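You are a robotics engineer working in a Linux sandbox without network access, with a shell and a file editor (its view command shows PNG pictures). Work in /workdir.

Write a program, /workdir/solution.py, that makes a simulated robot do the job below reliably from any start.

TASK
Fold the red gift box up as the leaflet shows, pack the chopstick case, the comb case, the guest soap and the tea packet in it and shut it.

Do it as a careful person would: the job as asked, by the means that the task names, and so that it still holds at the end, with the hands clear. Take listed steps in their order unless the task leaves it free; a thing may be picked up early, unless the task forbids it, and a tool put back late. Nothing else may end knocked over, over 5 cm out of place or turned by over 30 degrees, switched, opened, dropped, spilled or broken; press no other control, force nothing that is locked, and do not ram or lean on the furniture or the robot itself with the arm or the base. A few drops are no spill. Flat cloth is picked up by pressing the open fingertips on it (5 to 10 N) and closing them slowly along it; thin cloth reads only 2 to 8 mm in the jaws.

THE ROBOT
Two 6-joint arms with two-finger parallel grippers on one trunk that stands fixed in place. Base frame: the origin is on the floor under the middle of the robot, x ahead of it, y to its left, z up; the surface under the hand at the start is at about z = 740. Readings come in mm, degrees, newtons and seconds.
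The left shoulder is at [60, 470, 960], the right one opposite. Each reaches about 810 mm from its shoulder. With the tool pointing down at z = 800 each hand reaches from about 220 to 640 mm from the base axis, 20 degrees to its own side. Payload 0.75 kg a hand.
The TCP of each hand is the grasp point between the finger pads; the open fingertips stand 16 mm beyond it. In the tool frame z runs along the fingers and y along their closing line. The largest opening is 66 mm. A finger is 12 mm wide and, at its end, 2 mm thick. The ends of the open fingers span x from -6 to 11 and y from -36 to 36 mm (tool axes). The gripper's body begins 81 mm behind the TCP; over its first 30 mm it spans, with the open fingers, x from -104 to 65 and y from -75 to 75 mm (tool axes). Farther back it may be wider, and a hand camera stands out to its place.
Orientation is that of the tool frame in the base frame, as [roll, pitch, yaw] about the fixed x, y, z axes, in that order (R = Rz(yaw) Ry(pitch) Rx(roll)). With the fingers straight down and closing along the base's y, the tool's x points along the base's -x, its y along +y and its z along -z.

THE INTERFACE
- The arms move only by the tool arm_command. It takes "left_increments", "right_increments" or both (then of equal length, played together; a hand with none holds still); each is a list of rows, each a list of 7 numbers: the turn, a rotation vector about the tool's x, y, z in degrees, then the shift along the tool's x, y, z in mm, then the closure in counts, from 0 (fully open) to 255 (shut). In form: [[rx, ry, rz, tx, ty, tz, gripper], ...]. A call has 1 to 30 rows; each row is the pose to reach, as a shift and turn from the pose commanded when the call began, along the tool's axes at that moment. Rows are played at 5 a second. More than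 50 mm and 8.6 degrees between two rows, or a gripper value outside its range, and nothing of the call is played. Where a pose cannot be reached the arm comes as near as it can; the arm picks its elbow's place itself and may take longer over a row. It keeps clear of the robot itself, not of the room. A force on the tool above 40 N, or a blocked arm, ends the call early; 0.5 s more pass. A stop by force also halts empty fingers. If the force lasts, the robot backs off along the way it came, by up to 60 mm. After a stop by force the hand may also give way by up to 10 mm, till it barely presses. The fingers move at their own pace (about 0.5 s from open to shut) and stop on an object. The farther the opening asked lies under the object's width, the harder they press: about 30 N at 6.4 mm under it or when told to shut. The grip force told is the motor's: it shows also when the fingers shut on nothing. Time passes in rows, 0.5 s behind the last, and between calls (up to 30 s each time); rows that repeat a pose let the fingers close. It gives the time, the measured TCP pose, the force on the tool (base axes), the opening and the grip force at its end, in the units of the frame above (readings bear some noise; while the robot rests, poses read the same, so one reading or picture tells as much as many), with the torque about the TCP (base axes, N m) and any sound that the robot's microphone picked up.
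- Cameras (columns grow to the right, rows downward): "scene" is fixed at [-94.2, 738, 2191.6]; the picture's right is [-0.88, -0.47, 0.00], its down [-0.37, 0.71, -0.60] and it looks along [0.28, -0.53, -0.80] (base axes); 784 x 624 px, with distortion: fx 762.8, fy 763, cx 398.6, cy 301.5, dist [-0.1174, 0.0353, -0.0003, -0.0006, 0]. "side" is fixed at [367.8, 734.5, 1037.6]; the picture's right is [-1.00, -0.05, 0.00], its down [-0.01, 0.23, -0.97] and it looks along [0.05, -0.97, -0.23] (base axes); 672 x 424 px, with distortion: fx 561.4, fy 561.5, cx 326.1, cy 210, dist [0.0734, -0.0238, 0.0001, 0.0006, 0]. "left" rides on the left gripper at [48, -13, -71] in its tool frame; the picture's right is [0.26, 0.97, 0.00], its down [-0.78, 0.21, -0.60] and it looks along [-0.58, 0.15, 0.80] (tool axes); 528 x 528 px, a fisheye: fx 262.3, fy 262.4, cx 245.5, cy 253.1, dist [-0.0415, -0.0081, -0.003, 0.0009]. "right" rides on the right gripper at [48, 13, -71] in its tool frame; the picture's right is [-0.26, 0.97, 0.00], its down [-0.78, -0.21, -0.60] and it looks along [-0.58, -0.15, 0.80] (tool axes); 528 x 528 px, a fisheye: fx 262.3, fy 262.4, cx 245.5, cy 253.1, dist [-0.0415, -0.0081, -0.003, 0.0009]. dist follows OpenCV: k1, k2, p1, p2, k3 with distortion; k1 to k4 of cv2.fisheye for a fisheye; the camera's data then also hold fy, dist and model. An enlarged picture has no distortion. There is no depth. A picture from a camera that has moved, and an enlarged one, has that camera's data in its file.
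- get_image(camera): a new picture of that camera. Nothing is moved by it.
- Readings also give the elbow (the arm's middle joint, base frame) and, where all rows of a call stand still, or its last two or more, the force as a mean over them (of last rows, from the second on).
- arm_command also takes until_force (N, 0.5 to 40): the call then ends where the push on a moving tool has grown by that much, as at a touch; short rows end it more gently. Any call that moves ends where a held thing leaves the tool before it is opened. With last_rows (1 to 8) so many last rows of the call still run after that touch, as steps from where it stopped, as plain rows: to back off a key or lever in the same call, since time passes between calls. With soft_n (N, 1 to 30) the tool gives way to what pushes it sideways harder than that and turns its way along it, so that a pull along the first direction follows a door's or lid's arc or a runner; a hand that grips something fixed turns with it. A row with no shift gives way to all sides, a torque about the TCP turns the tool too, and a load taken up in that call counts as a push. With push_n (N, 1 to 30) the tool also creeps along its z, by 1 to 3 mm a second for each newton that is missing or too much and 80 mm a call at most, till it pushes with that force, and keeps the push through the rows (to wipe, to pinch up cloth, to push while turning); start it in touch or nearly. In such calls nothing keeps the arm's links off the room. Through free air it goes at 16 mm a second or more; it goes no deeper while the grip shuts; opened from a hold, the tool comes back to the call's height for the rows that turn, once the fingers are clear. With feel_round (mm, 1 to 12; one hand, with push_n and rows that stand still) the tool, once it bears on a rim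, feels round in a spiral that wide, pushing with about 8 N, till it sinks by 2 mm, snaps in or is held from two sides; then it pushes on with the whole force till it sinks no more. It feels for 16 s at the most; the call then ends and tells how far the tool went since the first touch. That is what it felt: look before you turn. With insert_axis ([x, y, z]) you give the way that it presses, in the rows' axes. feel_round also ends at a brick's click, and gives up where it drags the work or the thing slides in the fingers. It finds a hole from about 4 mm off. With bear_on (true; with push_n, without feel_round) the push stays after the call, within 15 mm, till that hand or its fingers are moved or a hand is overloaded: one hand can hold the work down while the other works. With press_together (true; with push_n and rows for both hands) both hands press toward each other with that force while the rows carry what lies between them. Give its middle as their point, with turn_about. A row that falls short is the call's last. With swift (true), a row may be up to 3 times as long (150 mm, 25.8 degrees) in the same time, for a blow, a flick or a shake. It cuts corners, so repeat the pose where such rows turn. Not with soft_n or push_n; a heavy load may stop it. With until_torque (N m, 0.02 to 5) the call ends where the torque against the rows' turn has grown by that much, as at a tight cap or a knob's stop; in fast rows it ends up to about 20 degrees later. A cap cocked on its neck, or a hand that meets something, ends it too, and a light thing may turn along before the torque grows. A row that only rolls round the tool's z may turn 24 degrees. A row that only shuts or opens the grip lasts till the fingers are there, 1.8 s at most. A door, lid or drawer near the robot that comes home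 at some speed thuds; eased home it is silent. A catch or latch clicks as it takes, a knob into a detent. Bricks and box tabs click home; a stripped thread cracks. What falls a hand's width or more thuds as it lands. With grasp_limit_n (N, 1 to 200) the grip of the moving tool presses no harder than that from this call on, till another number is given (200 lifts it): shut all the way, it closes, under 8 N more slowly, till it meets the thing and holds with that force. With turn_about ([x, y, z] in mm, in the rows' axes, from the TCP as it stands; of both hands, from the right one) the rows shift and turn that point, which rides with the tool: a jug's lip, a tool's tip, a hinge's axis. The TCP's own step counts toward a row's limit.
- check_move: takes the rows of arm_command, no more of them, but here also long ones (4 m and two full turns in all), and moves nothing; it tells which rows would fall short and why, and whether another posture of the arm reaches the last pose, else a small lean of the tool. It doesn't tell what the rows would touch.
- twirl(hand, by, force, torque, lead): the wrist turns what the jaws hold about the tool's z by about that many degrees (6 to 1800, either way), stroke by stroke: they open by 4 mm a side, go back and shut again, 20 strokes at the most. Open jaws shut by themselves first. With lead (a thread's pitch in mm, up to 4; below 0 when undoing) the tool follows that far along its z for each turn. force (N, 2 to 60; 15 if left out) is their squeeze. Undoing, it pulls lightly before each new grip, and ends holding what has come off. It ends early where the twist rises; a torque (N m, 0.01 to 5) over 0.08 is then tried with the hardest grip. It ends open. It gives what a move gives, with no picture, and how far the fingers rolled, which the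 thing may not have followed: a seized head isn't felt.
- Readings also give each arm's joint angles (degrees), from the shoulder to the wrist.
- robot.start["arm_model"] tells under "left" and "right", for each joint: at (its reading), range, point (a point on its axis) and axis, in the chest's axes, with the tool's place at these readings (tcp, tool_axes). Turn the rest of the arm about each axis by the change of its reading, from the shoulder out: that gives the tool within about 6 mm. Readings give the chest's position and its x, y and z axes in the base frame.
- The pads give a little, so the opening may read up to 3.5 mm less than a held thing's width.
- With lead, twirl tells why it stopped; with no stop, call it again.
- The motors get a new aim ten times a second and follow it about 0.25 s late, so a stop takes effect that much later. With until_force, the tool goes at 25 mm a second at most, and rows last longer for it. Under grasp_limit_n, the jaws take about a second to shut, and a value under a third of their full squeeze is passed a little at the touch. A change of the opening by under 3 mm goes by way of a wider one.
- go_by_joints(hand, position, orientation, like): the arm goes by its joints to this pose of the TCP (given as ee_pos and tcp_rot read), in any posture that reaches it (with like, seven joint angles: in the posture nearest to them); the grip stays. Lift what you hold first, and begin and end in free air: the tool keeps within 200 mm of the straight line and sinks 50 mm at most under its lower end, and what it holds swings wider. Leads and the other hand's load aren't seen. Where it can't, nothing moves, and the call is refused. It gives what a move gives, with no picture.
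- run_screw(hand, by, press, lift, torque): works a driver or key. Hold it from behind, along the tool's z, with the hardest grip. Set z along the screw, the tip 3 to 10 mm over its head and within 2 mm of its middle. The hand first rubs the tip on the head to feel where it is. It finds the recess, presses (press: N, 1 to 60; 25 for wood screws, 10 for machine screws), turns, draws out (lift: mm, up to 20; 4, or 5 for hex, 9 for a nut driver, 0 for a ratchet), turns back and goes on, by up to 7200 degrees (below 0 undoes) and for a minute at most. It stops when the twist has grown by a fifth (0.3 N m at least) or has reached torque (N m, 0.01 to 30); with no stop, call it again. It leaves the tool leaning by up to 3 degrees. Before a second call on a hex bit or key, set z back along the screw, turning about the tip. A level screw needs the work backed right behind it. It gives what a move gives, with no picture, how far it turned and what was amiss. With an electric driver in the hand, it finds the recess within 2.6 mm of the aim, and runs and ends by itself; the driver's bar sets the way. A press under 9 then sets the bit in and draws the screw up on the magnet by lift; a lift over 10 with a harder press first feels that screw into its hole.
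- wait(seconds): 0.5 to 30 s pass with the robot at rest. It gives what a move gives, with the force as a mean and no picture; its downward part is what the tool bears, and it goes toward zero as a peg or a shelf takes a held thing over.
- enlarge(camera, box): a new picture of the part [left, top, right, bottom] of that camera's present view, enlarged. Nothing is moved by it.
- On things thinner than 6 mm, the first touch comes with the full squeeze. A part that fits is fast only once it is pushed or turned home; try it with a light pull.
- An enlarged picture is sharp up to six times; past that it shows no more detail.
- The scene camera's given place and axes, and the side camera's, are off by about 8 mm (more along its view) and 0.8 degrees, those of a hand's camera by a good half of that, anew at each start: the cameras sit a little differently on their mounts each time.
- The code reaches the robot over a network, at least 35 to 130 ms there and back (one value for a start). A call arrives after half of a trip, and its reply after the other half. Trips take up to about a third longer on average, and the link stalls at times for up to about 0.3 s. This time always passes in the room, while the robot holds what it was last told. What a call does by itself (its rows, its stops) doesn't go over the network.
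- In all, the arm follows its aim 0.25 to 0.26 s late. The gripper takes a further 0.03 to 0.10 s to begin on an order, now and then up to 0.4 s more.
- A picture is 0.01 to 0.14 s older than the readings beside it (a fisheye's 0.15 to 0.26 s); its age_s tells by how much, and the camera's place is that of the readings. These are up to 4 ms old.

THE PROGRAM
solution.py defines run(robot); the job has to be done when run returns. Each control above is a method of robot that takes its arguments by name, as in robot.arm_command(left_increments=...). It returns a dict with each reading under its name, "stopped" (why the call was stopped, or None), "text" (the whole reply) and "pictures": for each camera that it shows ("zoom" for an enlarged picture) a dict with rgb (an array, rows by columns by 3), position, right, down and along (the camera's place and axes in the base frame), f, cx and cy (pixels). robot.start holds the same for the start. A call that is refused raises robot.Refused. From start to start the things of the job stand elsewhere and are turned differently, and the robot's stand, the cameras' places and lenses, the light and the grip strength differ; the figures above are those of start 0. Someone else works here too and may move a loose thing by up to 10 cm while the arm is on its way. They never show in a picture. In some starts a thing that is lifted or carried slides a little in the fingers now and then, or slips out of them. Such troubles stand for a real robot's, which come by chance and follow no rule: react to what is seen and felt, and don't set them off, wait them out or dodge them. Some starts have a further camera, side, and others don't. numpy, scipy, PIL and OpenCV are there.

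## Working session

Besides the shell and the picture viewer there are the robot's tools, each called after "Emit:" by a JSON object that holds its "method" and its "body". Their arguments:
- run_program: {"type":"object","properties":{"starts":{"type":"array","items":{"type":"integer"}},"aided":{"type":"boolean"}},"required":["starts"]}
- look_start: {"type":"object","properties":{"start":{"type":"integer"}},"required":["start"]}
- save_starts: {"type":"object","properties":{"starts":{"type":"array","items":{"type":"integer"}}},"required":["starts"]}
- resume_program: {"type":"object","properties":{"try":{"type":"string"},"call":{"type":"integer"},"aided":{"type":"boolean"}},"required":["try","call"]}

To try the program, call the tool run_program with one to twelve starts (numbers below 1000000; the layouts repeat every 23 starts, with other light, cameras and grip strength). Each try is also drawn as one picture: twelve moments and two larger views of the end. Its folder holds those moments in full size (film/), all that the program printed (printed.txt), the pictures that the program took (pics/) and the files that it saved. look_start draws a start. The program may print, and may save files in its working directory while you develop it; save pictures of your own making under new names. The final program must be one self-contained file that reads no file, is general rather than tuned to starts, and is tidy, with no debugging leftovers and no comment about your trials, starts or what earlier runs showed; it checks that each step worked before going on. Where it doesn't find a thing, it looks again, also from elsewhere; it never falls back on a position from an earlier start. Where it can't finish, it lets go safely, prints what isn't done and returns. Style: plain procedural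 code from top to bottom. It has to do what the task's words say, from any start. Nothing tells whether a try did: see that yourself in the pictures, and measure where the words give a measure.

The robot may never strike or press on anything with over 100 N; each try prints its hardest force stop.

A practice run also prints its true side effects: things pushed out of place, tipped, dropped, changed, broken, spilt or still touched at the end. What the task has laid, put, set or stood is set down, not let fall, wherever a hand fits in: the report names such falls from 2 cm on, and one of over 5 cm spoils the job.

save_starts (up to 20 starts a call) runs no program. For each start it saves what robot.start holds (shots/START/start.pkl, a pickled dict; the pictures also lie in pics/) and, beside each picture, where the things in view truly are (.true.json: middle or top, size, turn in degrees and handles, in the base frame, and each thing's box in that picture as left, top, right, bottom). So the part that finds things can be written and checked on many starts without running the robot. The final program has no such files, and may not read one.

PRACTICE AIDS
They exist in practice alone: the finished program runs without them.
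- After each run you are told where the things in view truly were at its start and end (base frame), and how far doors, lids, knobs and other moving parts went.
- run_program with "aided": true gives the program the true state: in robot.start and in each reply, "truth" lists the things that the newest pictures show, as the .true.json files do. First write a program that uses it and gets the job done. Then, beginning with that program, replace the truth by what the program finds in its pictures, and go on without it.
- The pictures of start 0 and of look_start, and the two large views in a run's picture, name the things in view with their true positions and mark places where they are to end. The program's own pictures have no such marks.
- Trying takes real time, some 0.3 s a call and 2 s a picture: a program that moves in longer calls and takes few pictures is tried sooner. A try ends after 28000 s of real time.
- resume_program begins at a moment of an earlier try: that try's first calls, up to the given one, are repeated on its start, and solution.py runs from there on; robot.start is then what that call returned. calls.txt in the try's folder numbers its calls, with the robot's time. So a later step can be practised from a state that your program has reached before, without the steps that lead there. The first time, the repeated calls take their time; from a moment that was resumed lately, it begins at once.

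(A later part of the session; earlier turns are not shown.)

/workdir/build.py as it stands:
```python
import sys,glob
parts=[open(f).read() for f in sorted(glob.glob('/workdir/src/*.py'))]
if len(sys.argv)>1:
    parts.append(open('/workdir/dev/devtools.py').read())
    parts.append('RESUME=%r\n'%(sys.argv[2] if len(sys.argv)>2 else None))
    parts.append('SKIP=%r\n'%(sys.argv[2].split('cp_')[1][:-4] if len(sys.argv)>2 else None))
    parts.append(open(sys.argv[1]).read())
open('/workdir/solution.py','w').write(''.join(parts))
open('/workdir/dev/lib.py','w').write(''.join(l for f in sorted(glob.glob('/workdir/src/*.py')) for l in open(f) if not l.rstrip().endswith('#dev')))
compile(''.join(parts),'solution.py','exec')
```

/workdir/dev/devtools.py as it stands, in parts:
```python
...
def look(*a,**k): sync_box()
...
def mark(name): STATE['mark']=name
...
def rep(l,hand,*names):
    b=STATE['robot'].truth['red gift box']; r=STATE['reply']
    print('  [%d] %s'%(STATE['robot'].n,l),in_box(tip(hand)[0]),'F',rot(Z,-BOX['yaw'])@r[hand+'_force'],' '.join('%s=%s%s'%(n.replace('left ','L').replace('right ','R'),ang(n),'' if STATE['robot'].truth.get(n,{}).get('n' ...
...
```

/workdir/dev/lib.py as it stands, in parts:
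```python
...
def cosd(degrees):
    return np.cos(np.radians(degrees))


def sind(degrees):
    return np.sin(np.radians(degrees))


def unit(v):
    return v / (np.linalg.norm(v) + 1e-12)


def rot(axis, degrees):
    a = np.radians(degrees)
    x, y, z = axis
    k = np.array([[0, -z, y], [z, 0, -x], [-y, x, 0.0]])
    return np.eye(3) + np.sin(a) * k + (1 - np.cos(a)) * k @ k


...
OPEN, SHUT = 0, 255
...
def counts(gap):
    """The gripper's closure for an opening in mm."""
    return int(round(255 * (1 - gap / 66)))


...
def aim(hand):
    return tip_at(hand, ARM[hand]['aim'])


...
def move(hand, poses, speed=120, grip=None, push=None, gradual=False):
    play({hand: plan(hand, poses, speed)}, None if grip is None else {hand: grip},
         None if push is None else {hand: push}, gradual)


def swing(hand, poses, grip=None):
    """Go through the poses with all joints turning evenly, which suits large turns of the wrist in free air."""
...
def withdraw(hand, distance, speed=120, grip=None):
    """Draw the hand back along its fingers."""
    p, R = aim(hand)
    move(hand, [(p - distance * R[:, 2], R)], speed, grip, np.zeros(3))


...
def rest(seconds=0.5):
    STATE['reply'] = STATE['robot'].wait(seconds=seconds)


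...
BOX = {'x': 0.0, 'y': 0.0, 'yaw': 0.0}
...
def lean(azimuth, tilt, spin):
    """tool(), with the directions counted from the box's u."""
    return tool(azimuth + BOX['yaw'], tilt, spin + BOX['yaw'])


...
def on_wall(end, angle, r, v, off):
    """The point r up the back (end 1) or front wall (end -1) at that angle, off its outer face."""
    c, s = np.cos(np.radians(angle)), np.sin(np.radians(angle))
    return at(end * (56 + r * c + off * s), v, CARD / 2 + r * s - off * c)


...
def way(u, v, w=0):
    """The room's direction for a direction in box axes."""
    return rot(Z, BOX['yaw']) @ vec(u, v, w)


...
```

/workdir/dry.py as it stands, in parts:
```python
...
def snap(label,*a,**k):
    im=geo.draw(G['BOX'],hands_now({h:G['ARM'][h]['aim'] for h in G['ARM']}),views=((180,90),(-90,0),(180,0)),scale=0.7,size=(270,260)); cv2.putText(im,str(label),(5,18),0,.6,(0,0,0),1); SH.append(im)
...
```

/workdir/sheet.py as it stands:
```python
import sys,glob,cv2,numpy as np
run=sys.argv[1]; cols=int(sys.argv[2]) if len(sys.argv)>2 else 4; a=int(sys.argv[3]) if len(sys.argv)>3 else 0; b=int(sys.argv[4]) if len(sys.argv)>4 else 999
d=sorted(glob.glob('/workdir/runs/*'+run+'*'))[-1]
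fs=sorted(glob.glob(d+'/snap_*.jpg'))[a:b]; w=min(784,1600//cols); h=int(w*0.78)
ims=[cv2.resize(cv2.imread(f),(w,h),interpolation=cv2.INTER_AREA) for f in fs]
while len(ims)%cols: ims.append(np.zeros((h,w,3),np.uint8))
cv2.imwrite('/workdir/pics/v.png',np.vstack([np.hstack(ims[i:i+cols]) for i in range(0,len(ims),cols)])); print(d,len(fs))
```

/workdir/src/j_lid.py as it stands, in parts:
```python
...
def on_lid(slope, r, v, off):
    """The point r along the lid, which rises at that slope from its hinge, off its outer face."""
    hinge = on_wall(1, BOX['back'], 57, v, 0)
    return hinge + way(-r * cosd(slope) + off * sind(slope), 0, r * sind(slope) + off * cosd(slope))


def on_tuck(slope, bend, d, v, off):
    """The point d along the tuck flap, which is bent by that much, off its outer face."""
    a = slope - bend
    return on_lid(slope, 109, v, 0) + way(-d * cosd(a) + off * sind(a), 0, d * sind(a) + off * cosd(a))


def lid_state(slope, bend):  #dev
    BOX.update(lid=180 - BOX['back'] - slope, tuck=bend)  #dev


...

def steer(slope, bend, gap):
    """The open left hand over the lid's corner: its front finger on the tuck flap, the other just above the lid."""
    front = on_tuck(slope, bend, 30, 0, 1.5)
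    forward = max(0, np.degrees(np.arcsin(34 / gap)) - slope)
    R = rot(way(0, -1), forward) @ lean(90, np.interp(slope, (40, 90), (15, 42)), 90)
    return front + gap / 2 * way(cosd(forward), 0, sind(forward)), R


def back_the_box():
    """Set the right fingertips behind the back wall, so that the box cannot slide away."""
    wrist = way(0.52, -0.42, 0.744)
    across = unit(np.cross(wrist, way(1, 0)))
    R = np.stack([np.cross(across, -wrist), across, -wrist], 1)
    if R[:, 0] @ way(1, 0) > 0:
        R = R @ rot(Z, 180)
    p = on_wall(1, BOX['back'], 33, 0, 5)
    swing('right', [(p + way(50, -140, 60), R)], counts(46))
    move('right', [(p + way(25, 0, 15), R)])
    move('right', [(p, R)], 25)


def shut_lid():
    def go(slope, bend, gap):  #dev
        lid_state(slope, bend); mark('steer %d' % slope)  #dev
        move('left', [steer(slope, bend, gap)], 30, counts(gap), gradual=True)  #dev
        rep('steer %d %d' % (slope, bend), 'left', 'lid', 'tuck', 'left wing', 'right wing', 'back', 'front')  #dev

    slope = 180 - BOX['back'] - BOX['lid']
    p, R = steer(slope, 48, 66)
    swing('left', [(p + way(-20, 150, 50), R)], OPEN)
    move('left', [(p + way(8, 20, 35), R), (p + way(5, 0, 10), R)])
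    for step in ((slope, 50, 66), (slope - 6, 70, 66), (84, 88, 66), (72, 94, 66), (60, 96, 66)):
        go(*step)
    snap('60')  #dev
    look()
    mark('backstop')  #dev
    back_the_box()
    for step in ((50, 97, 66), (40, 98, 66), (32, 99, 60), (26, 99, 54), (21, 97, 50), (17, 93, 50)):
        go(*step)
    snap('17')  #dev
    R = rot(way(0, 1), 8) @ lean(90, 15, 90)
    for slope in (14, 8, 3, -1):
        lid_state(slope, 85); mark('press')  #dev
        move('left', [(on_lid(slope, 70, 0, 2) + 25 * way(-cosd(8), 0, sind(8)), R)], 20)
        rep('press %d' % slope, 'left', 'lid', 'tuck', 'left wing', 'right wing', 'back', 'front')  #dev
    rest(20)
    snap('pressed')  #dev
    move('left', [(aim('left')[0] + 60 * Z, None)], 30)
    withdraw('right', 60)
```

```bash
cd /workdir && python3 - <<'E'
s=open('src/j_lid.py').read()
s=s.replace("wrist = way(0.52, -0.42, 0.744)","wrist = unit(way(0.45, -0.6, 0.66))")
s=s.replace("move('right', [(p + way(25, 0, 15), R)])","move('right', [(p + way(18, -30, 15), R)])")
s=s.replace("swing('right', [(p + way(50, -140, 60), R)], counts(46))","swing('right', [(p + way(40, -160, 60), R)], counts(40))")
open('src/j_lid.py','w').write(s)
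E
python3 build.py dev/y1.py /workdir/runs/052_start9/cp_close.pkl && python3 dry.py 9 f 2>&1 | tail -30
```

```text
close Lfish/leftwing:1
steer 97 Lfp/tuck:-3
steer 91 Lfp/tuck:-3
steer 84 Lfp/tuck:-2
steer 72 Lfp/tuck:-2
steer 60 Lfp/tuck:-1
backstop Rfp/back:-2 Rfp/lid:-1 Rfm/back:1 Rfm/table:17 Rfm/lid:4  !! right SH 62
steer 50 Lfp/tuck:-0
steer 40 Lfp/tuck:0
steer 32 Lfp/tuck:-1 Lfm/lid:2
steer 26 Lfp/tuck:-1 Lfm/lid:2  !! left SPIN 164
Traceback (most recent call last):
  File "/workdir/dry.py", line 61, in <module>
    try: G['run'](f); print('dry ok, time',round(f.t))
         ~~~~~~~~^^^
  File "/workdir/solution.py", line 1244, in run
    BOX['tuck']=50; leave_wall('left'); stand_by('left'); stand_by('right'); take('scene'); look(); shut_lid(); snap('free'); stand_by('left'); stand_by('right')
                                                                                                    ~~~~~~~~^^
  File "/workdir/solution.py", line 1101, in shut_lid
    go(*step)
    ~~^^^^^^^
  File "/workdir/solution.py", line 1087, in go
    move('left', [steer(slope, bend, gap)], 30, counts(gap), gradual=True)  #dev
    ~~~~^^^^^^^^^^^^^^^^^^^^^^^^^^^^^^^^^^^^^^^^^^^^^^^^^^^^^^^^^^^^^^^^^^
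  File "/workdir/solution.py", line 284, in move
    play({hand: plan(hand, poses, speed)}, None if grip is None else {hand: grip},
                ~~~~^^^^^^^^^^^^^^^^^^^^
  File "/workdir/solution.py", line 202, in plan
    raise Failed('the %s hand cannot reach %s' % (hand, np.round(p1)))
<run_path>.Failed: the left hand cannot reach [315. -41. 817.]
```

```bash
cd /workdir && python3 - <<'E'
s=open('src/j_lid.py').read()
s=s.replace("(15, 42)), 90)","(15, 42)), -90)").replace("lean(90, 15, 90)","lean(90, 15, -90)")
s=s.replace("p = on_wall(1, BOX['back'], 33, 0, 5)","p = on_wall(1, BOX['back'], 30, -5, 6)")
open('src/j_lid.py','w').write(s)
E
python3 build.py dev/y1.py /workdir/runs/052_start9/cp_close.pkl && python3 dry.py 9 f 2>&1 | tail -30
```

```text
dry ok, time 130
close Lfish/leftwing:1
steer 97 Lfm/tuck:-3
steer 91 Lfm/tuck:-3
steer 84 Lfm/tuck:-2
steer 72 Lfm/tuck:-2
steer 60 Lfm/tuck:-1
backstop Rfm/table:14 Rfp/back:-1 Rfp/lid:0 Rfm/back:2  !! right SH 62
steer 50 Lfm/tuck:-0
steer 40 Lfm/tuck:0
steer 32 Lfm/tuck:-1 Lfp/lid:2
steer 26 Lfm/tuck:-1 Lfp/lid:4
steer 21 Lfm/tuck:-1 Lfp/lid:2
steer 17 Lfm/tuck:-0
press Lfm/tuck:-1 Lfp/lid:-0  !! right SH 61
```

Emit:
{"method": "resume_program", "body": {"try": "052_start9", "call": 407, "aided": true}}

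```text
start 9: the program ran to its end; ended at 943 s after 41 calls; force stops 0; side effects: none; picture: runs/053_start9/film.png
truly, at the start (base frame, mm): red gift box middle [362.0, -110.0, 741.0], turned -92.0 degrees; chopstick case middle [322.0, 215.0, 748.0], turned -45.0 degrees; red gift box inside top [366.0, -110.0, 742.0], turned -92.0 degrees; comb case middle [309.0, -510.0, 748.0], turned -144.0 degrees; guest soap middle [538.0, 106.0, 749.0], turned 88.0 degrees; tea packet middle [552.0, -375.0, 749.0], turned 98.0 degrees; red gift box right inner wall middle [357.0, -300.0, 741.0], turned to 0.0 degrees (shut 90.0, open 0.0); red gift box right wall top middle [358.0, -270.0, 741.0], turned to 0.0 degrees (shut 90.0, open 0.0); red gift box left front ear middle [283.0, 15.0, 741.0], turned to -0.0 degrees (shut 90.0, open 0.0); red gift box right outer wall middle [359.0, -239.0, 741.0], turned to 0.0 degrees (shut 90.0, open 0.0); red gift box left outer wall middle [366.0, 20.0, 741.0], turned to 0.0 degrees (shut 90.0, open 0.0); red gift box left wall top middle [367.0, 51.0, 741.0], turned to 0.0 degrees (shut 90.0, open 0.0); red gift box right back ear middle [442.0, -235.0, 741.0], turned to 0.0 degrees (shut 90.0, open 0.0); red gift box left inner wall middle [367.0, 81.0, 741.0], turned to 0.0 degrees (shut 90.0, open 0.0); red gift box right front ear middle [276.0, -230.0, 741.0], turned to -0.0 degrees (shut 90.0, open 0.0); red gift box front wall middle [278.0, -107.0, 741.0], turned to 0.0 degrees (shut 90.0, open 0.0)
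truly, at the end (base frame, mm): red gift box middle [342.0, -40.0, 741.0], turned -86.0 degrees; chopstick case middle [329.0, -39.0, 768.0], turned 94.0 degrees; red gift box inside top [346.0, -40.0, 742.0], turned -86.0 degrees; comb case middle [341.0, -38.0, 750.0], turned -176.0 degrees; guest soap middle [359.0, 11.0, 751.0], turned -7.0 degrees; red gift box left lid wing middle [337.0, 52.0, 814.0], turned to 89.9 degrees (shut 90.0, open 0.0); red gift box right lid wing middle [351.0, -131.0, 814.0], turned to 92.3 degrees (shut 90.0, open 0.0); red gift box right wall top middle [350.0, -139.0, 798.0], turned to 90.5 degrees (shut 90.0, open 0.0); red gift box left wall top middle [335.0, 58.0, 798.0], turned to 91.0 degrees (shut 90.0, open 0.0); red gift box right front ear middle [316.0, -141.0, 770.0], turned to 89.5 degrees (shut 90.0, open 0.0); red gift box right outer wall middle [350.0, -141.0, 770.0], turned to 89.5 degrees (shut 90.0, open 0.0); red gift box left front ear middle [301.0, 56.0, 770.0], turned to 89.5 degrees (shut 90.0, open 0.0); red gift box left outer wall middle [334.0, 61.0, 770.0], turned to 89.5 degrees (shut 90.0, open 0.0); red gift box right inner wall middle [349.0, -136.0, 770.0], turned to 89.0 degrees (shut 90.0, open 0.0); red gift box left inner wall middle [335.0, 56.0, 770.0], turned to 88.8 degrees (shut 90.0, open 0.0); red gift box right back ear middle [383.0, -136.0, 770.0], turned to 89.5 degrees (shut 90.0, open 0.0)
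truly, parts that move: red gift box right inner wall turns from 90 (shut) to 0 (open) degrees: 0 at the start, 0 to 91.7 on the way, 89 at the end; red gift box right wall top turns from 90 (shut) to 0 (open) degrees: 0 at the start, 0 to 90.8 on the way, 90.5 at the end; red gift box left front ear turns from 90 (shut) to 0 (open) degrees: -0 at the start, -0 to 89.8 on the way, 89.5 at the end; red gift box right outer wall turns from 90 (shut) to 0 (open) degrees: 0 at the start, 0 to 90.1 on the way, 89.5 at the end; red gift box left outer wall turns from 90 (shut) to 0 (open) degrees: 0 at the start, 0 to 90.3 on the way, 89.5 at the end; red gift box left wall top turns from 90 (shut) to 0 (open) degrees: 0 at the start, 0 to 91.3 on the way, 91 at the end; red gift box right back ear turns from 90 (shut) to 0 (open) degrees: 0 at the start, 0 to 89.7 on the way, 89.5 at the end; red gift box left inner wall turns from 90 (shut) to 0 (open) degrees: 0 at the start, 0 to 90.5 on the way, 88.8 at the end
tuck=83.5 Lwing=89.9 Rwing=92.4 back=85.4 front=85.3 [344.0, -42.0, 741.0] 4.0 0 gap 60.3
  [427] steer 26 99 [-26.3  -4.4  86. ] F [  2.5 -15.2  -3.4] lid=70.6 tuck=86.7 Lwing=89.9 Rwing=92.4 back=85.4 front=85.3 [344.0, -42.0, 741.0] 4.0 0 gap 54.5
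  [428] steer 21 97 [-33.1  -5.8  81.3] F [  1.1 -12.9  -1.8] lid=72.4 tuck=85.0 Lwing=89.9 Rwing=92.4 back=85.4 front=85.8 [344.0, -42.0, 741.0] 4.0 0 gap 50.2
  [429] steer 17 93 [-36.5  -6.7  78.3] F [-1.2 -1.8  5.7] lid=74.8 tuck=81.9 Lwing=89.9 Rwing=92.4 back=85.4 front=85.9 [344.0, -42.0, 741.0] 4.0 0 gap 50.2
[430 844s] 17 | ([344.0, -42.0, 741.0], 4.0, 0) back=85 front=86 Lbackear=90? Lfrontear=90? Linner=89? Louter=90? Ltop=91? Lwing=90 lid=75 Rbackear=90 Rfrontear=90 Rinner=89 Router=90? Rtop=91 Rwing=92 tuck=82
  [431] press 14 [-31.2  -0.6  82.2] F [-7.4 12.2  2. ] lid=79.3 tuck=55.0 Lwing=89.9 Rwing=92.4 back=85.4 front=85.9 [344.0, -41.0, 741.0] 4.0 0 gap 49.8
  [432] press 8 [-31.3  -2.1  78.4] F [1.4 0.1 4.6] lid=82.4 tuck=54.8 Lwing=89.9 Rwing=92.4 back=85.4 front=85.9 [344.0, -41.0, 741.0] 4.0 0 gap 49.8
  [433] press 3 [-31.9  -2.8  72.4] F [-0.6 -1.5  5.1] lid=87.2 tuck=51.8 Lwing=89.9 Rwing=92.4 back=85.5 front=85.9 [344.0, -41.0, 741.0] 4.0 0 gap 49.7
  [434] press -1 [-31.9  -3.   69.4] F [ 0.8 -0.7  6.8] lid=89.8 tuck=38.0 Lwing=89.9 Rwing=92.4 back=85.5 front=85.9 [344.0, -41.0, 741.0] 4.0 0 gap 49.6
[436 871s] pressed | ([344.0, -42.0, 741.0], 4.0, 0) back=86 front=86 Lbackear=90? Lfrontear=90? Linner=89? Louter=90? Ltop=91 Lwing=90 lid=91 Rbackear=90 Rfrontear=90? Rinner=89 Router=90? Rtop=90 Rwing=92 tuck=26
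[439 876s] free | ([342.0, -40.0, 741.0], 4.0, 0) back=86 front=86 Lbackear=90? Lfrontear=90? Linner=89? Louter=90? Ltop=91? Lwing=90 lid=58 Rbackear=90 Rfrontear=90? Rinner=89 Router=90 Rtop=90 Rwing=92 tuck=44
  [443] after [-38.4 219.6 152. ] F [ 2.4 -3.2 -2.6] lid=57.8? tuck=44.1? Lwing=89.9 Rwing=92.3 back=85.8? front=85.8? [342.0, -40.0, 741.0] 4.0 0 gap 49.9
  [445] after [-38.5 219.7 153.2] F [ 0.3 -0.8 -0.3] lid=57.8? tuck=44.1? Lwing=89.9 Rwing=92.3 back=85.8? front=85.8? [342.0, -40.0, 741.0] 4.0 0 gap 49.9
  [447] after [-38.3 219.7 154. ] F [-0.1 -1.3 -0.9] lid=57.8? tuck=44.1? Lwing=89.9 Rwing=92.3 back=85.8? front=85.8? [342.0, -40.0, 741.0] 4.0 0 gap 49.9
[448 943s] end | ([342.0, -40.0, 741.0], 4.0, 0) back=86? front=86? Lbackear=90? Lfrontear=90 Linner=89 Louter=90 Ltop=91 Lwing=90 lid=58? Rbackear=90 Rfrontear=90 Rinner=89 Router=90 Rtop=90 Rwing=92 tuck=44?
```

```bash
cd /workdir && cat runs/053_start9/printed.txt | cut -c1-220 | head -20; python3 sheet.py 053 3
```

```text
  [415] steer 96 50 [ 87.5  -1.2 193.3] F [ 8.1 -9.7  0.5] lid=-1.1 tuck=50.1 Lwing=89.9 Rwing=92.4 back=85.3 front=85.4? [343.0, -41.0, 741.0] 4.0 0 gap 66.1
  [416] steer 90 70 [ 69.7   0.2 180.2] F [ 10.6 -11.8  -0.8] lid=9.4 tuck=60.4 Lwing=89.9 Rwing=92.4 back=85.3 front=85.4? [343.0, -41.0, 741.0] 4.0 0 gap 66.0
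  [417] steer 84 88 [ 58.7   0.  171.1] F [0.3 2.5 4.5] lid=14.6 tuck=79.4 Lwing=89.9 Rwing=92.4 back=85.3 front=85.4? [343.0, -41.0, 741.0] 4.0 0 gap 66.0
  [418] steer 72 94 [ 31.7  -0.8 155.5] F [-6.   8.8  2. ] lid=29.9 tuck=83.3 Lwing=89.9 Rwing=92.4 back=85.3 front=85.4 [343.0, -41.0, 741.0] 4.0 0 gap 66.1
  [419] steer 60 96 [ 10.7  -1.1 137.3] F [-7.3 10.3  1.2] lid=43.6 tuck=82.5 Lwing=89.9 Rwing=92.4 back=85.3 front=85.4 [343.0, -41.0, 741.0] 4.0 0 gap 66.1
[420 828s] 60 | ([343.0, -41.0, 741.0], 4.0, 0) back=85 front=85 Lbackear=90 Lfrontear=90? Linner=89 Louter=90? Ltop=91 Lwing=90 lid=44 Rbackear=90? Rfrontear=90? Rinner=89? Router=90? Rtop=91 Rwing=92 tuck=82
  [424] steer 50 97 [ -1.3  -1.9 122.3] F [-6.7 11.2  0.9] lid=53.4 tuck=79.6 Lwing=89.9 Rwing=92.4 back=85.3 front=85.4 [344.0, -42.0, 741.0] 4.0 0 gap 66.1
  [425] steer 40 98 [-12.4  -2.4 105.9] F [-7.3 12.6  1. ] lid=60.2 tuck=79.6 Lwing=89.9 Rwing=92.4 back=85.4 front=85.4 [344.0, -42.0, 741.0] 4.0 0 gap 66.1
  [426] steer 32 99 [-19.5  -3.3  92.6] F [  4.6 -14.2  -1.5] lid=67.8 tuck=83.5 Lwing=89.9 Rwing=92.4 back=85.4 front=85.3 [344.0, -42.0, 741.0] 4.0 0 gap 60.3
  [427] steer 26 99 [-26.3  -4.4  86. ] F [  2.5 -15.2  -3.4] lid=70.6 tuck=86.7 Lwing=89.9 Rwing=92.4 back=85.4 front=85.3 [344.0, -42.0, 741.0] 4.0 0 gap 54.5
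  [428] steer 21 97 [-33.1  -5.8  81.3] F [  1.1 -12.9  -1.8] lid=72.4 tuck=85.0 Lwing=89.9 Rwing=92.4 back=85.4 front=85.8 [344.0, -42.0, 741.0] 4.0 0 gap 50.2
  [429] steer 17 93 [-36.5  -6.7  78.3] F [-1.2 -1.8  5.7] lid=74.8 tuck=81.9 Lwing=89.9 Rwing=92.4 back=85.4 front=85.9 [344.0, -42.0, 741.0] 4.0 0 gap 50.2
[430 844s] 17 | ([344.0, -42.0, 741.0], 4.0, 0) back=85 front=86 Lbackear=90? Lfrontear=90? Linner=89? Louter=90? Ltop=91? Lwing=90 lid=75 Rbackear=90 Rfrontear=90 Rinner=89 Router=90? Rtop=91 Rwing=92 tuck=82
  [431] press 14 [-31.2  -0.6  82.2] F [-7.4 12.2  2. ] lid=79.3 tuck=55.0 Lwing=89.9 Rwing=92.4 back=85.4 front=85.9 [344.0, -41.0, 741.0] 4.0 0 gap 49.8
  [432] press 8 [-31.3  -2.1  78.4] F [1.4 0.1 4.6] lid=82.4 tuck=54.8 Lwing=89.9 Rwing=92.4 back=85.4 front=85.9 [344.0, -41.0, 741.0] 4.0 0 gap 49.8
  [433] press 3 [-31.9  -2.8  72.4] F [-0.6 -1.5  5.1] lid=87.2 tuck=51.8 Lwing=89.9 Rwing=92.4 back=85.5 front=85.9 [344.0, -41.0, 741.0] 4.0 0 gap 49.7
  [434] press -1 [-31.9  -3.   69.4] F [ 0.8 -0.7  6.8] lid=89.8 tuck=38.0 Lwing=89.9 Rwing=92.4 back=85.5 front=85.9 [344.0, -41.0, 741.0] 4.0 0 gap 49.6
[436 871s] pressed | ([344.0, -42.0, 741.0], 4.0, 0) back=86 front=86 Lbackear=90? Lfrontear=90? Linner=89? Louter=90? Ltop=91 Lwing=90 lid=91 Rbackear=90 Rfrontear=90? Rinner=89 Router=90? Rtop=90 Rwing=92 tuck=26
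[439 876s] free | ([342.0, -40.0, 741.0], 4.0, 0) back=86 front=86 Lbackear=90? Lfrontear=90? Linner=89? Louter=90? Ltop=91? Lwing=90 lid=58 Rbackear=90 Rfrontear=90? Rinner=89 Router=90 Rtop=90 Rwing=92 tuck=44
  [443] after [-38.4 219.6 152. ] F [ 2.4 -3.2 -2.6] lid=57.8? tuck=44.1? Lwing=89.9 Rwing=92.3 back=85.8? front=85.8? [342.0, -40.0, 741.0] 4.0 0 gap 49.9
/workdir/runs/053_start9 5
```

View /workdir/pics/v.png

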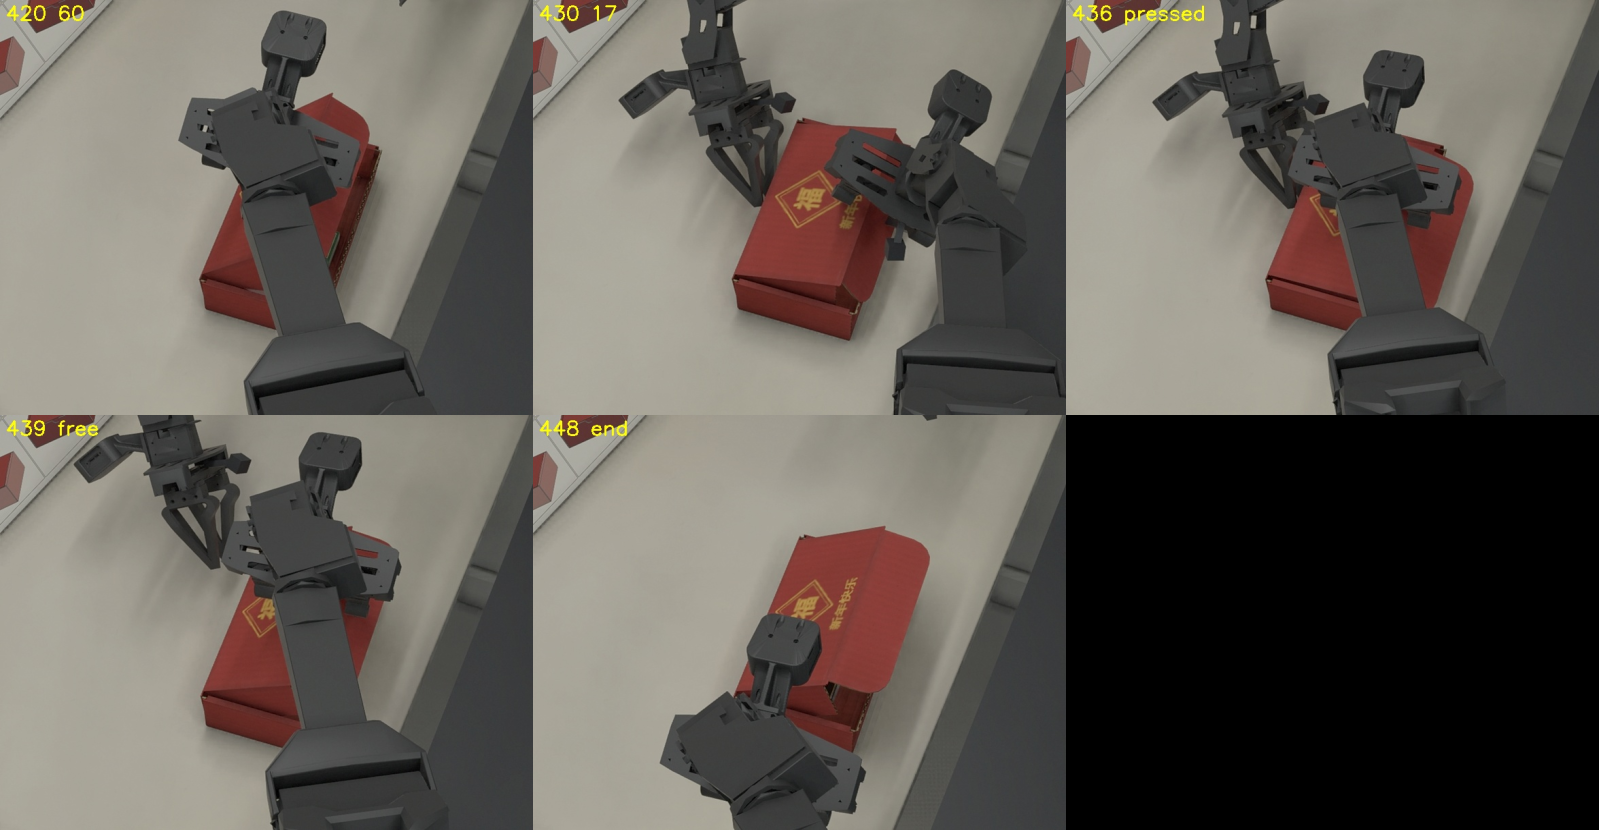

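```bash
cd /workdir && python3 - <<'E'
s=open('src/j_lid.py').read()
s=s.replace("""    front = on_tuck(slope, bend, 30, 0, 1.5)
    forward = max(0, np.degrees(np.arcsin(34 / gap)) - slope)
    R = rot(way(0, -1), forward) @ lean(90, np.interp(slope, (40, 90), (15, 42)), -90)
""","""    forward = max(0, np.degrees(np.arcsin(40 / gap)) - slope)
    R = rot(way(0, -1), forward) @ lean(90, np.interp(slope, (40, 90), (12, 42)), -90)
    corner = 5 * abs(R[:, 0] @ way(sind(slope - bend), 0, cosd(slope - bend)))
    front = on_tuck(slope, bend, 36, 0, 2 + corner)
""")
s=s.replace("((slope, 50, 66), (slope - 6, 70, 66), (84, 88, 66), (72, 94, 66), (60, 96, 66))","((slope, 48, 66), (slope - 16, 57, 66), (72, 72, 66), (66, 92, 66), (60, 106, 66))")
s=s.replace("((50, 97, 66), (40, 98, 66), (32, 99, 60), (26, 99, 54), (21, 97, 50), (17, 93, 50))","((50, 107, 66), (40, 107, 66), (32, 107, 66), (26, 107, 62), (22, 105, 60), (20, 98, 60))")
s=s.replace("""    for slope in (14, 8, 3, -1):
        lid_state(slope, 85); mark('press')  #dev
        move('left', [(on_lid(slope, 70, 0, 2) + 25 * way(-cosd(8), 0, sind(8)), R)], 20)""","""    for slope in (17, 10, 4, -1):
        lid_state(slope, 85); mark('press')  #dev
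        move('left', [(on_lid(slope, 80, 0, 2) + 30 * way(-cosd(8), 0, sind(8)), R)], 20)""")
s=s.replace("R = rot(way(0, 1), 8) @ lean(90, 15, -90)","R = rot(way(0, 1), 8) @ lean(90, 12, -90)")
open('src/j_lid.py','w').write(s)
E
python3 build.py dev/y1.py /workdir/runs/052_start9/cp_close.pkl && python3 dry.py 9 f 2>&1 | tail -30
```

```text
dry ok, time 130
close Lfish/leftwing:1
steer 97 Lfm/tuck:-0
steer 81 Lfm/tuck:1
steer 72 Lfm/tuck:1
steer 66 Lfm/tuck:1
steer 60 Lfm/tuck:1
backstop Rfm/table:14 Rfp/back:-1 Rfp/lid:0 Rfm/back:2  !! right SH 62
steer 50 Lfm/tuck:1
steer 40 Lfm/tuck:1
steer 32 Lfm/tuck:1 Lfp/lid:3
steer 26 Lfm/tuck:0 Lfp/lid:3
steer 22 Lfp/lid:3 Lfm/tuck:0
steer 20 Lfp/lid:2 Lfm/tuck:1
press Lfm/tuck:-2 Lfp/lid:-0  !! right SH 61
```

```bash
cd /workdir && python3 - <<'E'
s=open('src/j_lid.py').read()
a=s.index("def steer("); b=s.index("def back_the_box")
s=s[:a]+'''def steer(slope, bend, d, above):
    """The open left hand over the lid's corner: one finger d along the tuck flap, the other that far above the lid."""
    forward = np.degrees(np.arcsin((d * sind(bend) + above) / 66)) - slope
    forward = forward if slope < 35 else max(forward, 0)
    R = rot(way(0, -1), forward) @ lean(90, np.interp(slope, (40, 90), (12, 42)), -90)
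    corner = 5 * abs(R[:, 0] @ way(sind(slope - bend), 0, cosd(slope - bend)))
    return on_tuck(slope, bend, d, 0, 2 + corner) + 33 * way(cosd(forward), 0, sind(forward)), R


'''+s[b:]
a=s.index("def shut_lid(")
s=s[:a]+'''def shut_lid():
    def go(slope, bend, d=36, above=6):  #dev
        lid_state(slope, bend); mark('steer %d' % slope)  #dev
        move('left', [steer(slope, bend, d, above)], 30)  #dev
        rep('steer %d %d' % (slope, bend), 'left', 'lid', 'tuck', 'left wing', 'right wing', 'back', 'front')  #dev

    slope = 180 - BOX['back'] - BOX['lid']
    p, R = steer(slope, 48, 36, 6)
    swing('left', [(p + way(-20, 150, 50), R)], OPEN)
    move('left', [(p + way(8, 20, 35), R), (p + way(5, 0, 10), R)])
    for step in ((slope, 48), (slope - 16, 57), (72, 72), (66, 92), (60, 106)):
        go(*step)
    snap('60')  #dev
    look()
    mark('backstop')  #dev
    back_the_box()
    for step in ((50, 107), (40, 107), (32, 107), (26, 107), (21, 105, 35, 3), (16, 98, 26, 2), (11, 88, 17, 2)):
        go(*step)
    snap('11')  #dev
    R = rot(way(0, 1), 8) @ lean(90, 12, -90)
    for slope in (8, 3, -1):
        lid_state(slope, 85); mark('press')  #dev
        move('left', [(on_lid(slope, 62, 0, 2) + 33 * way(-cosd(8), 0, sind(8)), R)], 20)
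        rep('press %d' % slope, 'left', 'lid', 'tuck', 'left wing', 'right wing', 'back', 'front')  #dev
    rest(20)
    snap('pressed')  #dev
    move('left', [(aim('left')[0] + 60 * Z, None)], 30)
    withdraw('right', 60)
'''
open('src/j_lid.py','w').write(s)
E
python3 build.py dev/y1.py /workdir/runs/052_start9/cp_close.pkl && python3 dry.py 9 f 2>&1 | tail -30
```

```text
dry ok, time 128
close Lfish/leftwing:1
steer 97 Lfm/tuck:-0
steer 81 Lfm/tuck:1
steer 72 Lfm/tuck:1
steer 66 Lfm/tuck:1
steer 60 Lfm/tuck:1
backstop Rfm/table:14 Rfp/back:-1 Rfp/lid:0 Rfm/back:2  !! right SH 62
steer 50 Lfm/tuck:1
steer 40 Lfm/tuck:1
steer 32 Lfm/tuck:1 Lfp/lid:4
steer 26 Lfm/tuck:1 Lfp/lid:4
steer 21 Lfp/lid:1 Lfm/tuck:1
steer 16 Lfp/lid:-0 Lfm/tuck:-0
steer 11 Lfp/lid:0 Lfm/tuck:1
press Lfp/lid:-0 Lfm/tuck:5  !! right SH 61
```

Emit:
{"method": "resume_program", "body": {"try": "052_start9", "call": 407, "aided": true}}

```text
start 9: the program ran to its end; ended at 941 s after 41 calls; force stops 0; side effects: none; picture: runs/054_start9/film.png
truly, at the start (base frame, mm): red gift box middle [362.0, -110.0, 741.0], turned -92.0 degrees; chopstick case middle [322.0, 215.0, 748.0], turned -45.0 degrees; red gift box inside top [366.0, -110.0, 742.0], turned -92.0 degrees; comb case middle [309.0, -510.0, 748.0], turned -144.0 degrees; guest soap middle [538.0, 106.0, 749.0], turned 88.0 degrees; tea packet middle [552.0, -375.0, 749.0], turned 98.0 degrees; red gift box right inner wall middle [357.0, -300.0, 741.0], turned to 0.0 degrees (shut 90.0, open 0.0); red gift box right wall top middle [358.0, -270.0, 741.0], turned to 0.0 degrees (shut 90.0, open 0.0); red gift box left front ear middle [283.0, 15.0, 741.0], turned to -0.0 degrees (shut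 90.0, open 0.0); red gift box right outer wall middle [359.0, -239.0, 741.0], turned to 0.0 degrees (shut 90.0, open 0.0); red gift box left outer wall middle [366.0, 20.0, 741.0], turned to 0.0 degrees (shut 90.0, open 0.0); red gift box left wall top middle [367.0, 51.0, 741.0], turned to 0.0 degrees (shut 90.0, open 0.0); red gift box right back ear middle [442.0, -235.0, 741.0], turned to 0.0 degrees (shut 90.0, open 0.0); red gift box left inner wall middle [367.0, 81.0, 741.0], turned to 0.0 degrees (shut 90.0, open 0.0); red gift box right front ear middle [276.0, -230.0, 741.0], turned to -0.0 degrees (shut 90.0, open 0.0); red gift box front wall middle [278.0, -107.0, 741.0], turned to 0.0 degrees (shut 90.0, open 0.0)
truly, at the end (base frame, mm): red gift box middle [253.0, -40.0, 741.0], turned -91.0 degrees; chopstick case middle [241.0, -38.0, 768.0], turned 89.0 degrees; red gift box inside top [257.0, -40.0, 742.0], turned -91.0 degrees; comb case middle [253.0, -38.0, 750.0], turned 178.0 degrees; guest soap middle [275.0, 9.0, 751.0], turned -13.0 degrees; tea packet middle [255.0, -94.0, 751.0], turned -179.0 degrees; red gift box left lid wing middle [297.0, 52.0, 855.0], turned to 89.7 degrees (shut 90.0, open 0.0); red gift box right lid wing middle [293.0, -133.0, 855.0], turned to 92.1 degrees (shut 90.0, open 0.0); red gift box left wall top middle [256.0, 59.0, 798.0], turned to 91.1 degrees (shut 90.0, open 0.0); red gift box left outer wall middle [256.0, 61.0, 770.0], turned to 89.5 degrees (shut 90.0, open 0.0); red gift box right wall top middle [251.0, -139.0, 798.0], turned to 90.5 degrees (shut 90.0, open 0.0); red gift box left back ear middle [289.0, 58.0, 770.0], turned to 89.5 degrees (shut 90.0, open 0.0); red gift box left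 inner wall middle [256.0, 56.0, 770.0], turned to 88.9 degrees (shut 90.0, open 0.0); red gift box left front ear middle [222.0, 60.0, 770.0], turned to 89.5 degrees (shut 90.0, open 0.0); red gift box right back ear middle [284.0, -139.0, 770.0], turned to 89.5 degrees (shut 90.0, open 0.0); red gift box right outer wall middle [251.0, -141.0, 770.0], turned to 89.5 degrees (shut 90.0, open 0.0)
truly, parts that move: red gift box right inner wall turns from 90 (shut) to 0 (open) degrees: 0 at the start, 0 to 89.4 on the way, 89.3 at the end; red gift box right wall top turns from 90 (shut) to 0 (open) degrees: 0 at the start, 0 to 90.7 on the way, 90.5 at the end; red gift box left front ear turns from 90 (shut) to 0 (open) degrees: -0 at the start, -0 to 89.6 on the way, 89.5 at the end; red gift box right outer wall turns from 90 (shut) to 0 (open) degrees: 0 at the start, 0 to 89.5 on the way, 89.5 at the end; red gift box left outer wall turns from 90 (shut) to 0 (open) degrees: 0 at the start, 0 to 90 on the way, 89.5 at the end; red gift box left wall top turns from 90 (shut) to 0 (open) degrees: 0 at the start, 0 to 91.3 on the way, 91.1 at the end; red gift box right back ear turns from 90 (shut) to 0 (open) degrees: 0 at the start, 0 to 89.5 on the way, 89.5 at the end; red gift box left inner wall turns from 90 (shut) to 0 (open) degrees: 0 at the start, 0 to 89.2 on the way, 88.9 at the end
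] lid=4.9 tuck=77.0 Lwing=89.8 Rwing=92.3 back=85.5 front=85.3 [301.0, -58.0, 741.0] 2.0 0 gap 65.8
  [427] steer 26 107 [-6.8 -3.7 91.6] F [ 3.6 -7.3  3.5] lid=10.5 tuck=80.5 Lwing=89.8 Rwing=92.3 back=85.5 front=85.3 [298.0, -61.0, 741.0] 1.0 0 gap 65.8
  [428] steer 21 105 [-8.1 -1.8 76.2] F [ 1.1 -0.7  6.9] lid=13.4 tuck=98.5 Lwing=89.8 Rwing=92.3 back=85.6 front=85.3 [298.0, -62.0, 741.0] 1.0 0 gap 65.8
  [429] steer 16 98 [-9.3 -1.8 77.2] F [-2.4  9.   8.5] lid=10.1 tuck=99.2 Lwing=89.8 Rwing=92.3 back=85.7 front=85.3 [296.0, -61.0, 741.0] 0.0 0 gap 65.8
  [430] steer 11 88 [-8.5 -2.4 79. ] F [-1.6 10.4 10.2] lid=7.5 tuck=99.3 Lwing=89.8 Rwing=92.3 back=85.7 front=85.3 [296.0, -61.0, 741.0] 0.0 0 gap 65.8
[431 844s] 11 | ([296.0, -61.0, 741.0], 0.0, 0) back=86 front=85 Lbackear=90 Lfrontear=90? Linner=89 Louter=90 Ltop=91 Lwing=90 lid=8 Rbackear=90? Rfrontear=90? Rinner=89? Router=90? Rtop=91? Rwing=92 tuck=99
  [432] press 8 [-20.9  -3.2  87.5] F [-1.8  8.6 10.4] lid=-1.8 tuck=98.2 Lwing=89.8 Rwing=92.3 back=85.8 front=85.3 [277.0, -52.0, 741.0] -8.0 0 gap 65.8
  [433] press 3 [-18.9  -5.1  87.4] F [ 4.6 -1.6 17.5] lid=-2.9 tuck=99.8 Lwing=89.8 Rwing=92.3 back=85.8 front=85.3 [277.0, -52.0, 741.0] -8.0 0 gap 65.8
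  [434] press -1 [-16.9  -6.5  87.3] F [ 3.4 -0.4 20.2] lid=-3.6 tuck=101.1 Lwing=89.8 Rwing=92.3 back=85.8 front=85.3 [277.0, -52.0, 741.0] -8.0 0 gap 65.8
[436 869s] pressed | ([276.0, -53.0, 741.0], -7.0, 0) back=86 front=85 Lbackear=90 Lfrontear=90? Linner=89 Louter=90? Ltop=91 Lwing=90 lid=-4 Rbackear=90? Rfrontear=90? Rinner=89? Router=90? Rtop=90 Rwing=92 tuck=102
[439 873s] free | ([261.0, -49.0, 741.0], -10.0, 0) back=86 front=85? Lbackear=90 Lfrontear=90? Linner=89 Louter=90 Ltop=91 Lwing=90 Rbackear=90? Rfrontear=90? Rinner=89? Router=90? Rtop=90 Rwing=92 tuck=57
  [443] after [-38.2 218.8 152. ] F [ 2.3 -3.4 -2. ] lid=1.6? tuck=56.8? Lwing=89.7 Rwing=92.1 back=85.8? front=85.3? [253.0, -40.0, 741.0] -1.0 0 gap 65.8
  [445] after [-38.  219.3 152.9] F [ 0.2 -0.9 -0.2] lid=1.6? tuck=56.8? Lwing=89.7 Rwing=92.1 back=85.8? front=85.3? [253.0, -40.0, 741.0] -1.0 0 gap 65.8
  [447] after [-38.  219.2 153.8] F [-0.1 -1.4 -0.9] lid=1.6? tuck=56.8? Lwing=89.7 Rwing=92.1 back=85.8? front=85.3? [253.0, -40.0, 741.0] -1.0 0 gap 65.8
[448 940s] end | ([253.0, -40.0, 741.0], -1.0, 0) back=86? front=85? Lbackear=90 Lfrontear=90 Linner=89 Louter=90 Ltop=91 Lwing=90 lid=2? Rbackear=90 Rfrontear=90? Rinner=89? Router=90 Rtop=90 Rwing=92 tuck=57?
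```

```bash
cd /workdir && cat runs/054_start9/printed.txt | cut -c1-220 | head -10; python3 sheet.py 054 3
```

```text
  [415] steer 96 48 [ 87.5  -0.6 199.3] F [  9.6 -10.9  -0.2] lid=-1.4 tuck=49.6 Lwing=89.9 Rwing=92.4 back=85.3 front=85.4? [343.0, -41.0, 741.0] 4.0 0 gap 65.8
  [416] steer 80 57 [ 47.5  -0.3 183.6] F [ 10.  -12.5  -1.4] lid=10.9 tuck=66.1 Lwing=89.9 Rwing=92.4 back=85.3 front=85.4? [343.0, -41.0, 741.0] 4.0 0 gap 65.7
  [417] steer 72 72 [ 28.1  -0.1 169.2] F [-3.   4.9  1.7] lid=13.6 tuck=82.4 Lwing=89.9 Rwing=92.4 back=85.3 front=85.4 [343.0, -41.0, 741.0] 4.0 0 gap 65.7
  [418] steer 66 92 [ 19.    1.2 147. ] F [-4.7  8.7  0.3] lid=4.4 tuck=54.7 Lwing=89.9 Rwing=92.4 back=85.4 front=85.4 [333.0, -42.0, 741.0] 4.0 0 gap 65.8
  [419] steer 60 106 [ 16.6   2.7 129.5] F [-6.2 11.6 -0.5] lid=5.6 tuck=54.4 Lwing=89.9 Rwing=92.4 back=85.4 front=85.4 [332.0, -42.0, 741.0] 5.0 0 gap 65.8
[420 828s] 60 | ([332.0, -42.0, 741.0], 5.0, 0) back=85 front=85 Lbackear=90 Lfrontear=90? Linner=89 Louter=90? Ltop=91 Lwing=90 lid=6 Rbackear=90? Rfrontear=90? Rinner=89? Router=90? Rtop=91 Rwing=92 tuck=54
  [424] steer 50 107 [  8.3   0.4 115.3] F [-4.9 11.9  1.2] lid=1.6 tuck=59.1 Lwing=89.8 Rwing=92.3 back=85.5 front=85.4? [308.0, -49.0, 741.0] 3.0 0 gap 65.8
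  [425] steer 40 107 [  3.2   1.4 103.6] F [-4.8 15.   5.4] lid=-0.9 tuck=72.2 Lwing=89.8 Rwing=92.3 back=85.5 front=85.4? [301.0, -56.0, 741.0] 3.0 0 gap 65.8
  [426] steer 32 107 [-0.9 -1.7 97.3] F [  6.1 -10.1   5.3] lid=4.9 tuck=77.0 Lwing=89.8 Rwing=92.3 back=85.5 front=85.3 [301.0, -58.0, 741.0] 2.0 0 gap 65.8
  [427] steer 26 107 [-6.8 -3.7 91.6] F [ 3.6 -7.3  3.5] lid=10.5 tuck=80.5 Lwing=89.8 Rwing=92.3 back=85.5 front=85.3 [298.0, -61.0, 741.0] 1.0 0 gap 65.8
/workdir/runs/054_start9 5
```

View /workdir/pics/v.png

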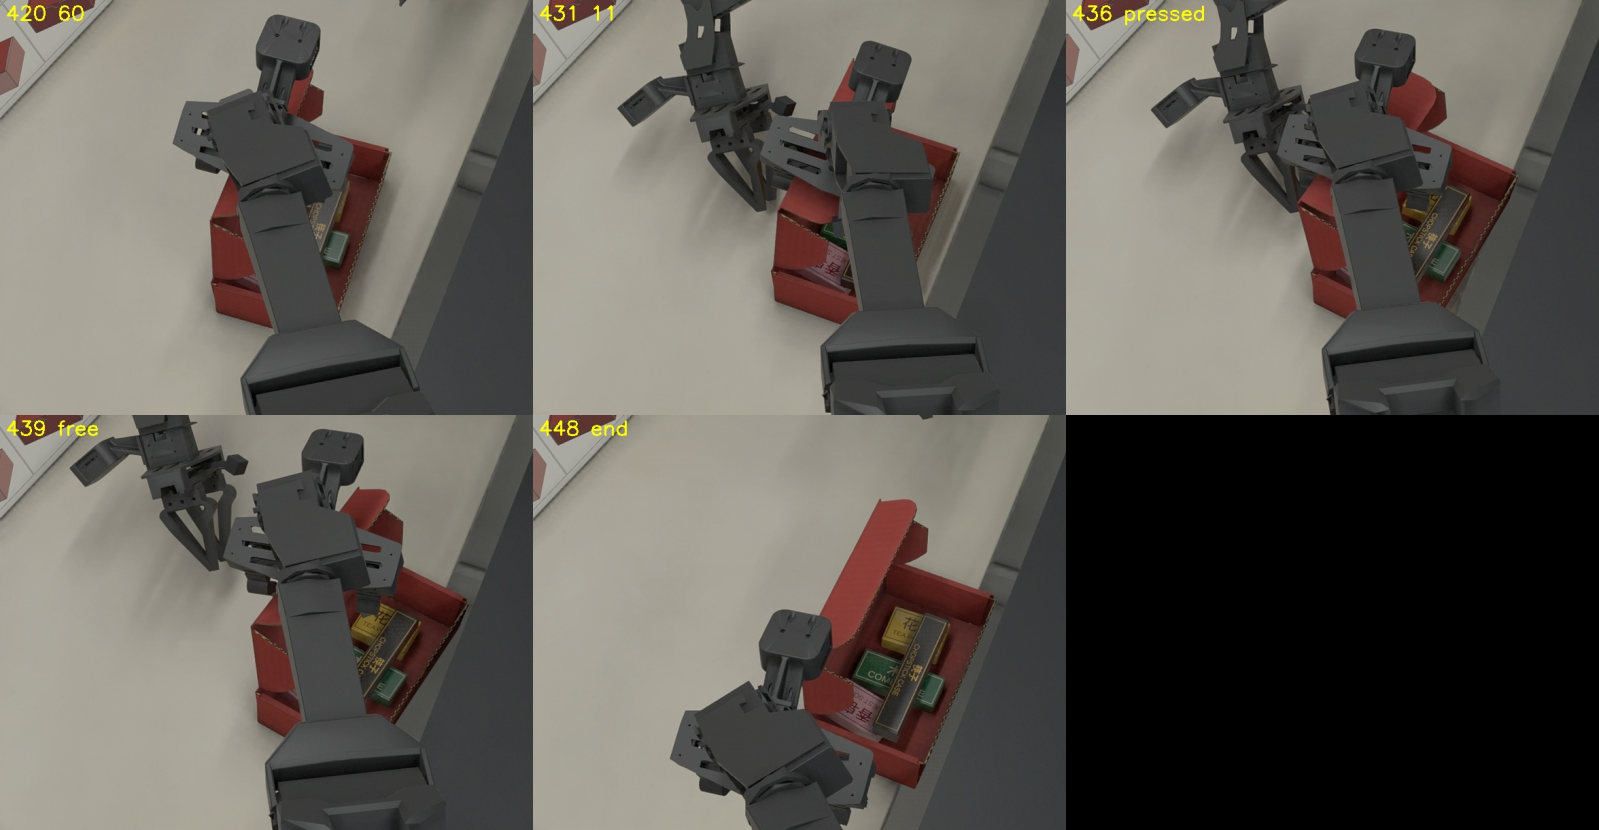

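```bash
cd /workdir
python3 - <<'E'
s=open('src/j_lid.py').read()
a=s.index("def steer(")
s=s[:a]+'''def steer(slope, bend, d, above):
    """The left hand astride the lid's corner: one finger d along the tuck flap, the other that far above the lid."""
    forward = max(-15, np.degrees(np.arcsin((d * sind(bend) + above) / 48)) - slope)
    R = rot(way(0, -1), forward) @ lean(90, np.interp(slope, (40, 90), (12, 42)), -90)
    corner = 5 * abs(R[:, 0] @ way(sind(slope - bend), 0, cosd(slope - bend)))
    return on_tuck(slope, bend, d, 0, 2 + corner) + 24 * way(cosd(forward), 0, sind(forward)), R


def shut_lid():
    def go(slope, bend, d, above=3):  #dev
        lid_state(slope, bend); mark('steer %d' % slope)  #dev
        move('left', [steer(slope, bend, d, above)], 30)  #dev
        rep('steer %d %d' % (slope, bend), 'left', 'lid', 'tuck', 'left wing', 'right wing', 'back', 'front')  #dev

    slope = 180 - BOX['back'] - BOX['lid']
    p, R = steer(slope, 48, 22, 3)
    swing('left', [(p + way(-20, 150, 50), R)], counts(48))
    move('left', [(p + way(8, 20, 35), R), (p + way(5, 0, 10), R)])
    for step in ((slope, 48, 22), (slope - 14, 62, 20), (70, 78, 19), (60, 86, 20), (50, 94, 25), (40, 103, 30),
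                 (32, 107, 32), (26, 107, 32), (21, 105, 31), (16, 98, 25, 2), (11, 88, 17, 2)):
        go(*step)
    snap('11')  #dev
    R = rot(way(0, 1), 8) @ lean(90, 12, -90)
    for slope in (8, 3, -1):
        lid_state(slope, 85); mark('press')  #dev
        move('left', [(on_lid(slope, 78, 0, 2) + 24 * way(-cosd(8), 0, sind(8)), R)], 20)
        rep('press %d' % slope, 'left', 'lid', 'tuck', 'left wing', 'right wing', 'back', 'front')  #dev
    rest(20)
    snap('pressed')  #dev
    move('left', [(aim('left')[0] + 60 * Z, None)], 30)
'''
open('src/j_lid.py','w').write(s)
E
python3 build.py dev/y1.py /workdir/runs/052_start9/cp_close.pkl && python3 dry.py 9 f 2>&1 | tail -30
```

```text
dry ok, time 116
close Lfish/leftwing:1
steer 97 Lfm/tuck:0
steer 83 Lfm/tuck:1
steer 70 Lfm/tuck:1
steer 60 Lfm/tuck:1
steer 50 Lfm/tuck:1 Lfp/lid:1
steer 40 Lfm/tuck:1 Lfp/lid:1
steer 32 Lfm/tuck:1 Lfp/lid:1
steer 26 Lfp/lid:1 Lfm/tuck:1
steer 21 Lfp/lid:1 Lfm/tuck:1
steer 16 Lfp/lid:0 Lfm/tuck:-0
steer 11 Lfp/lid:0 Lfm/tuck:0
press Lfp/lid:-0 Lfm/tuck:3
```

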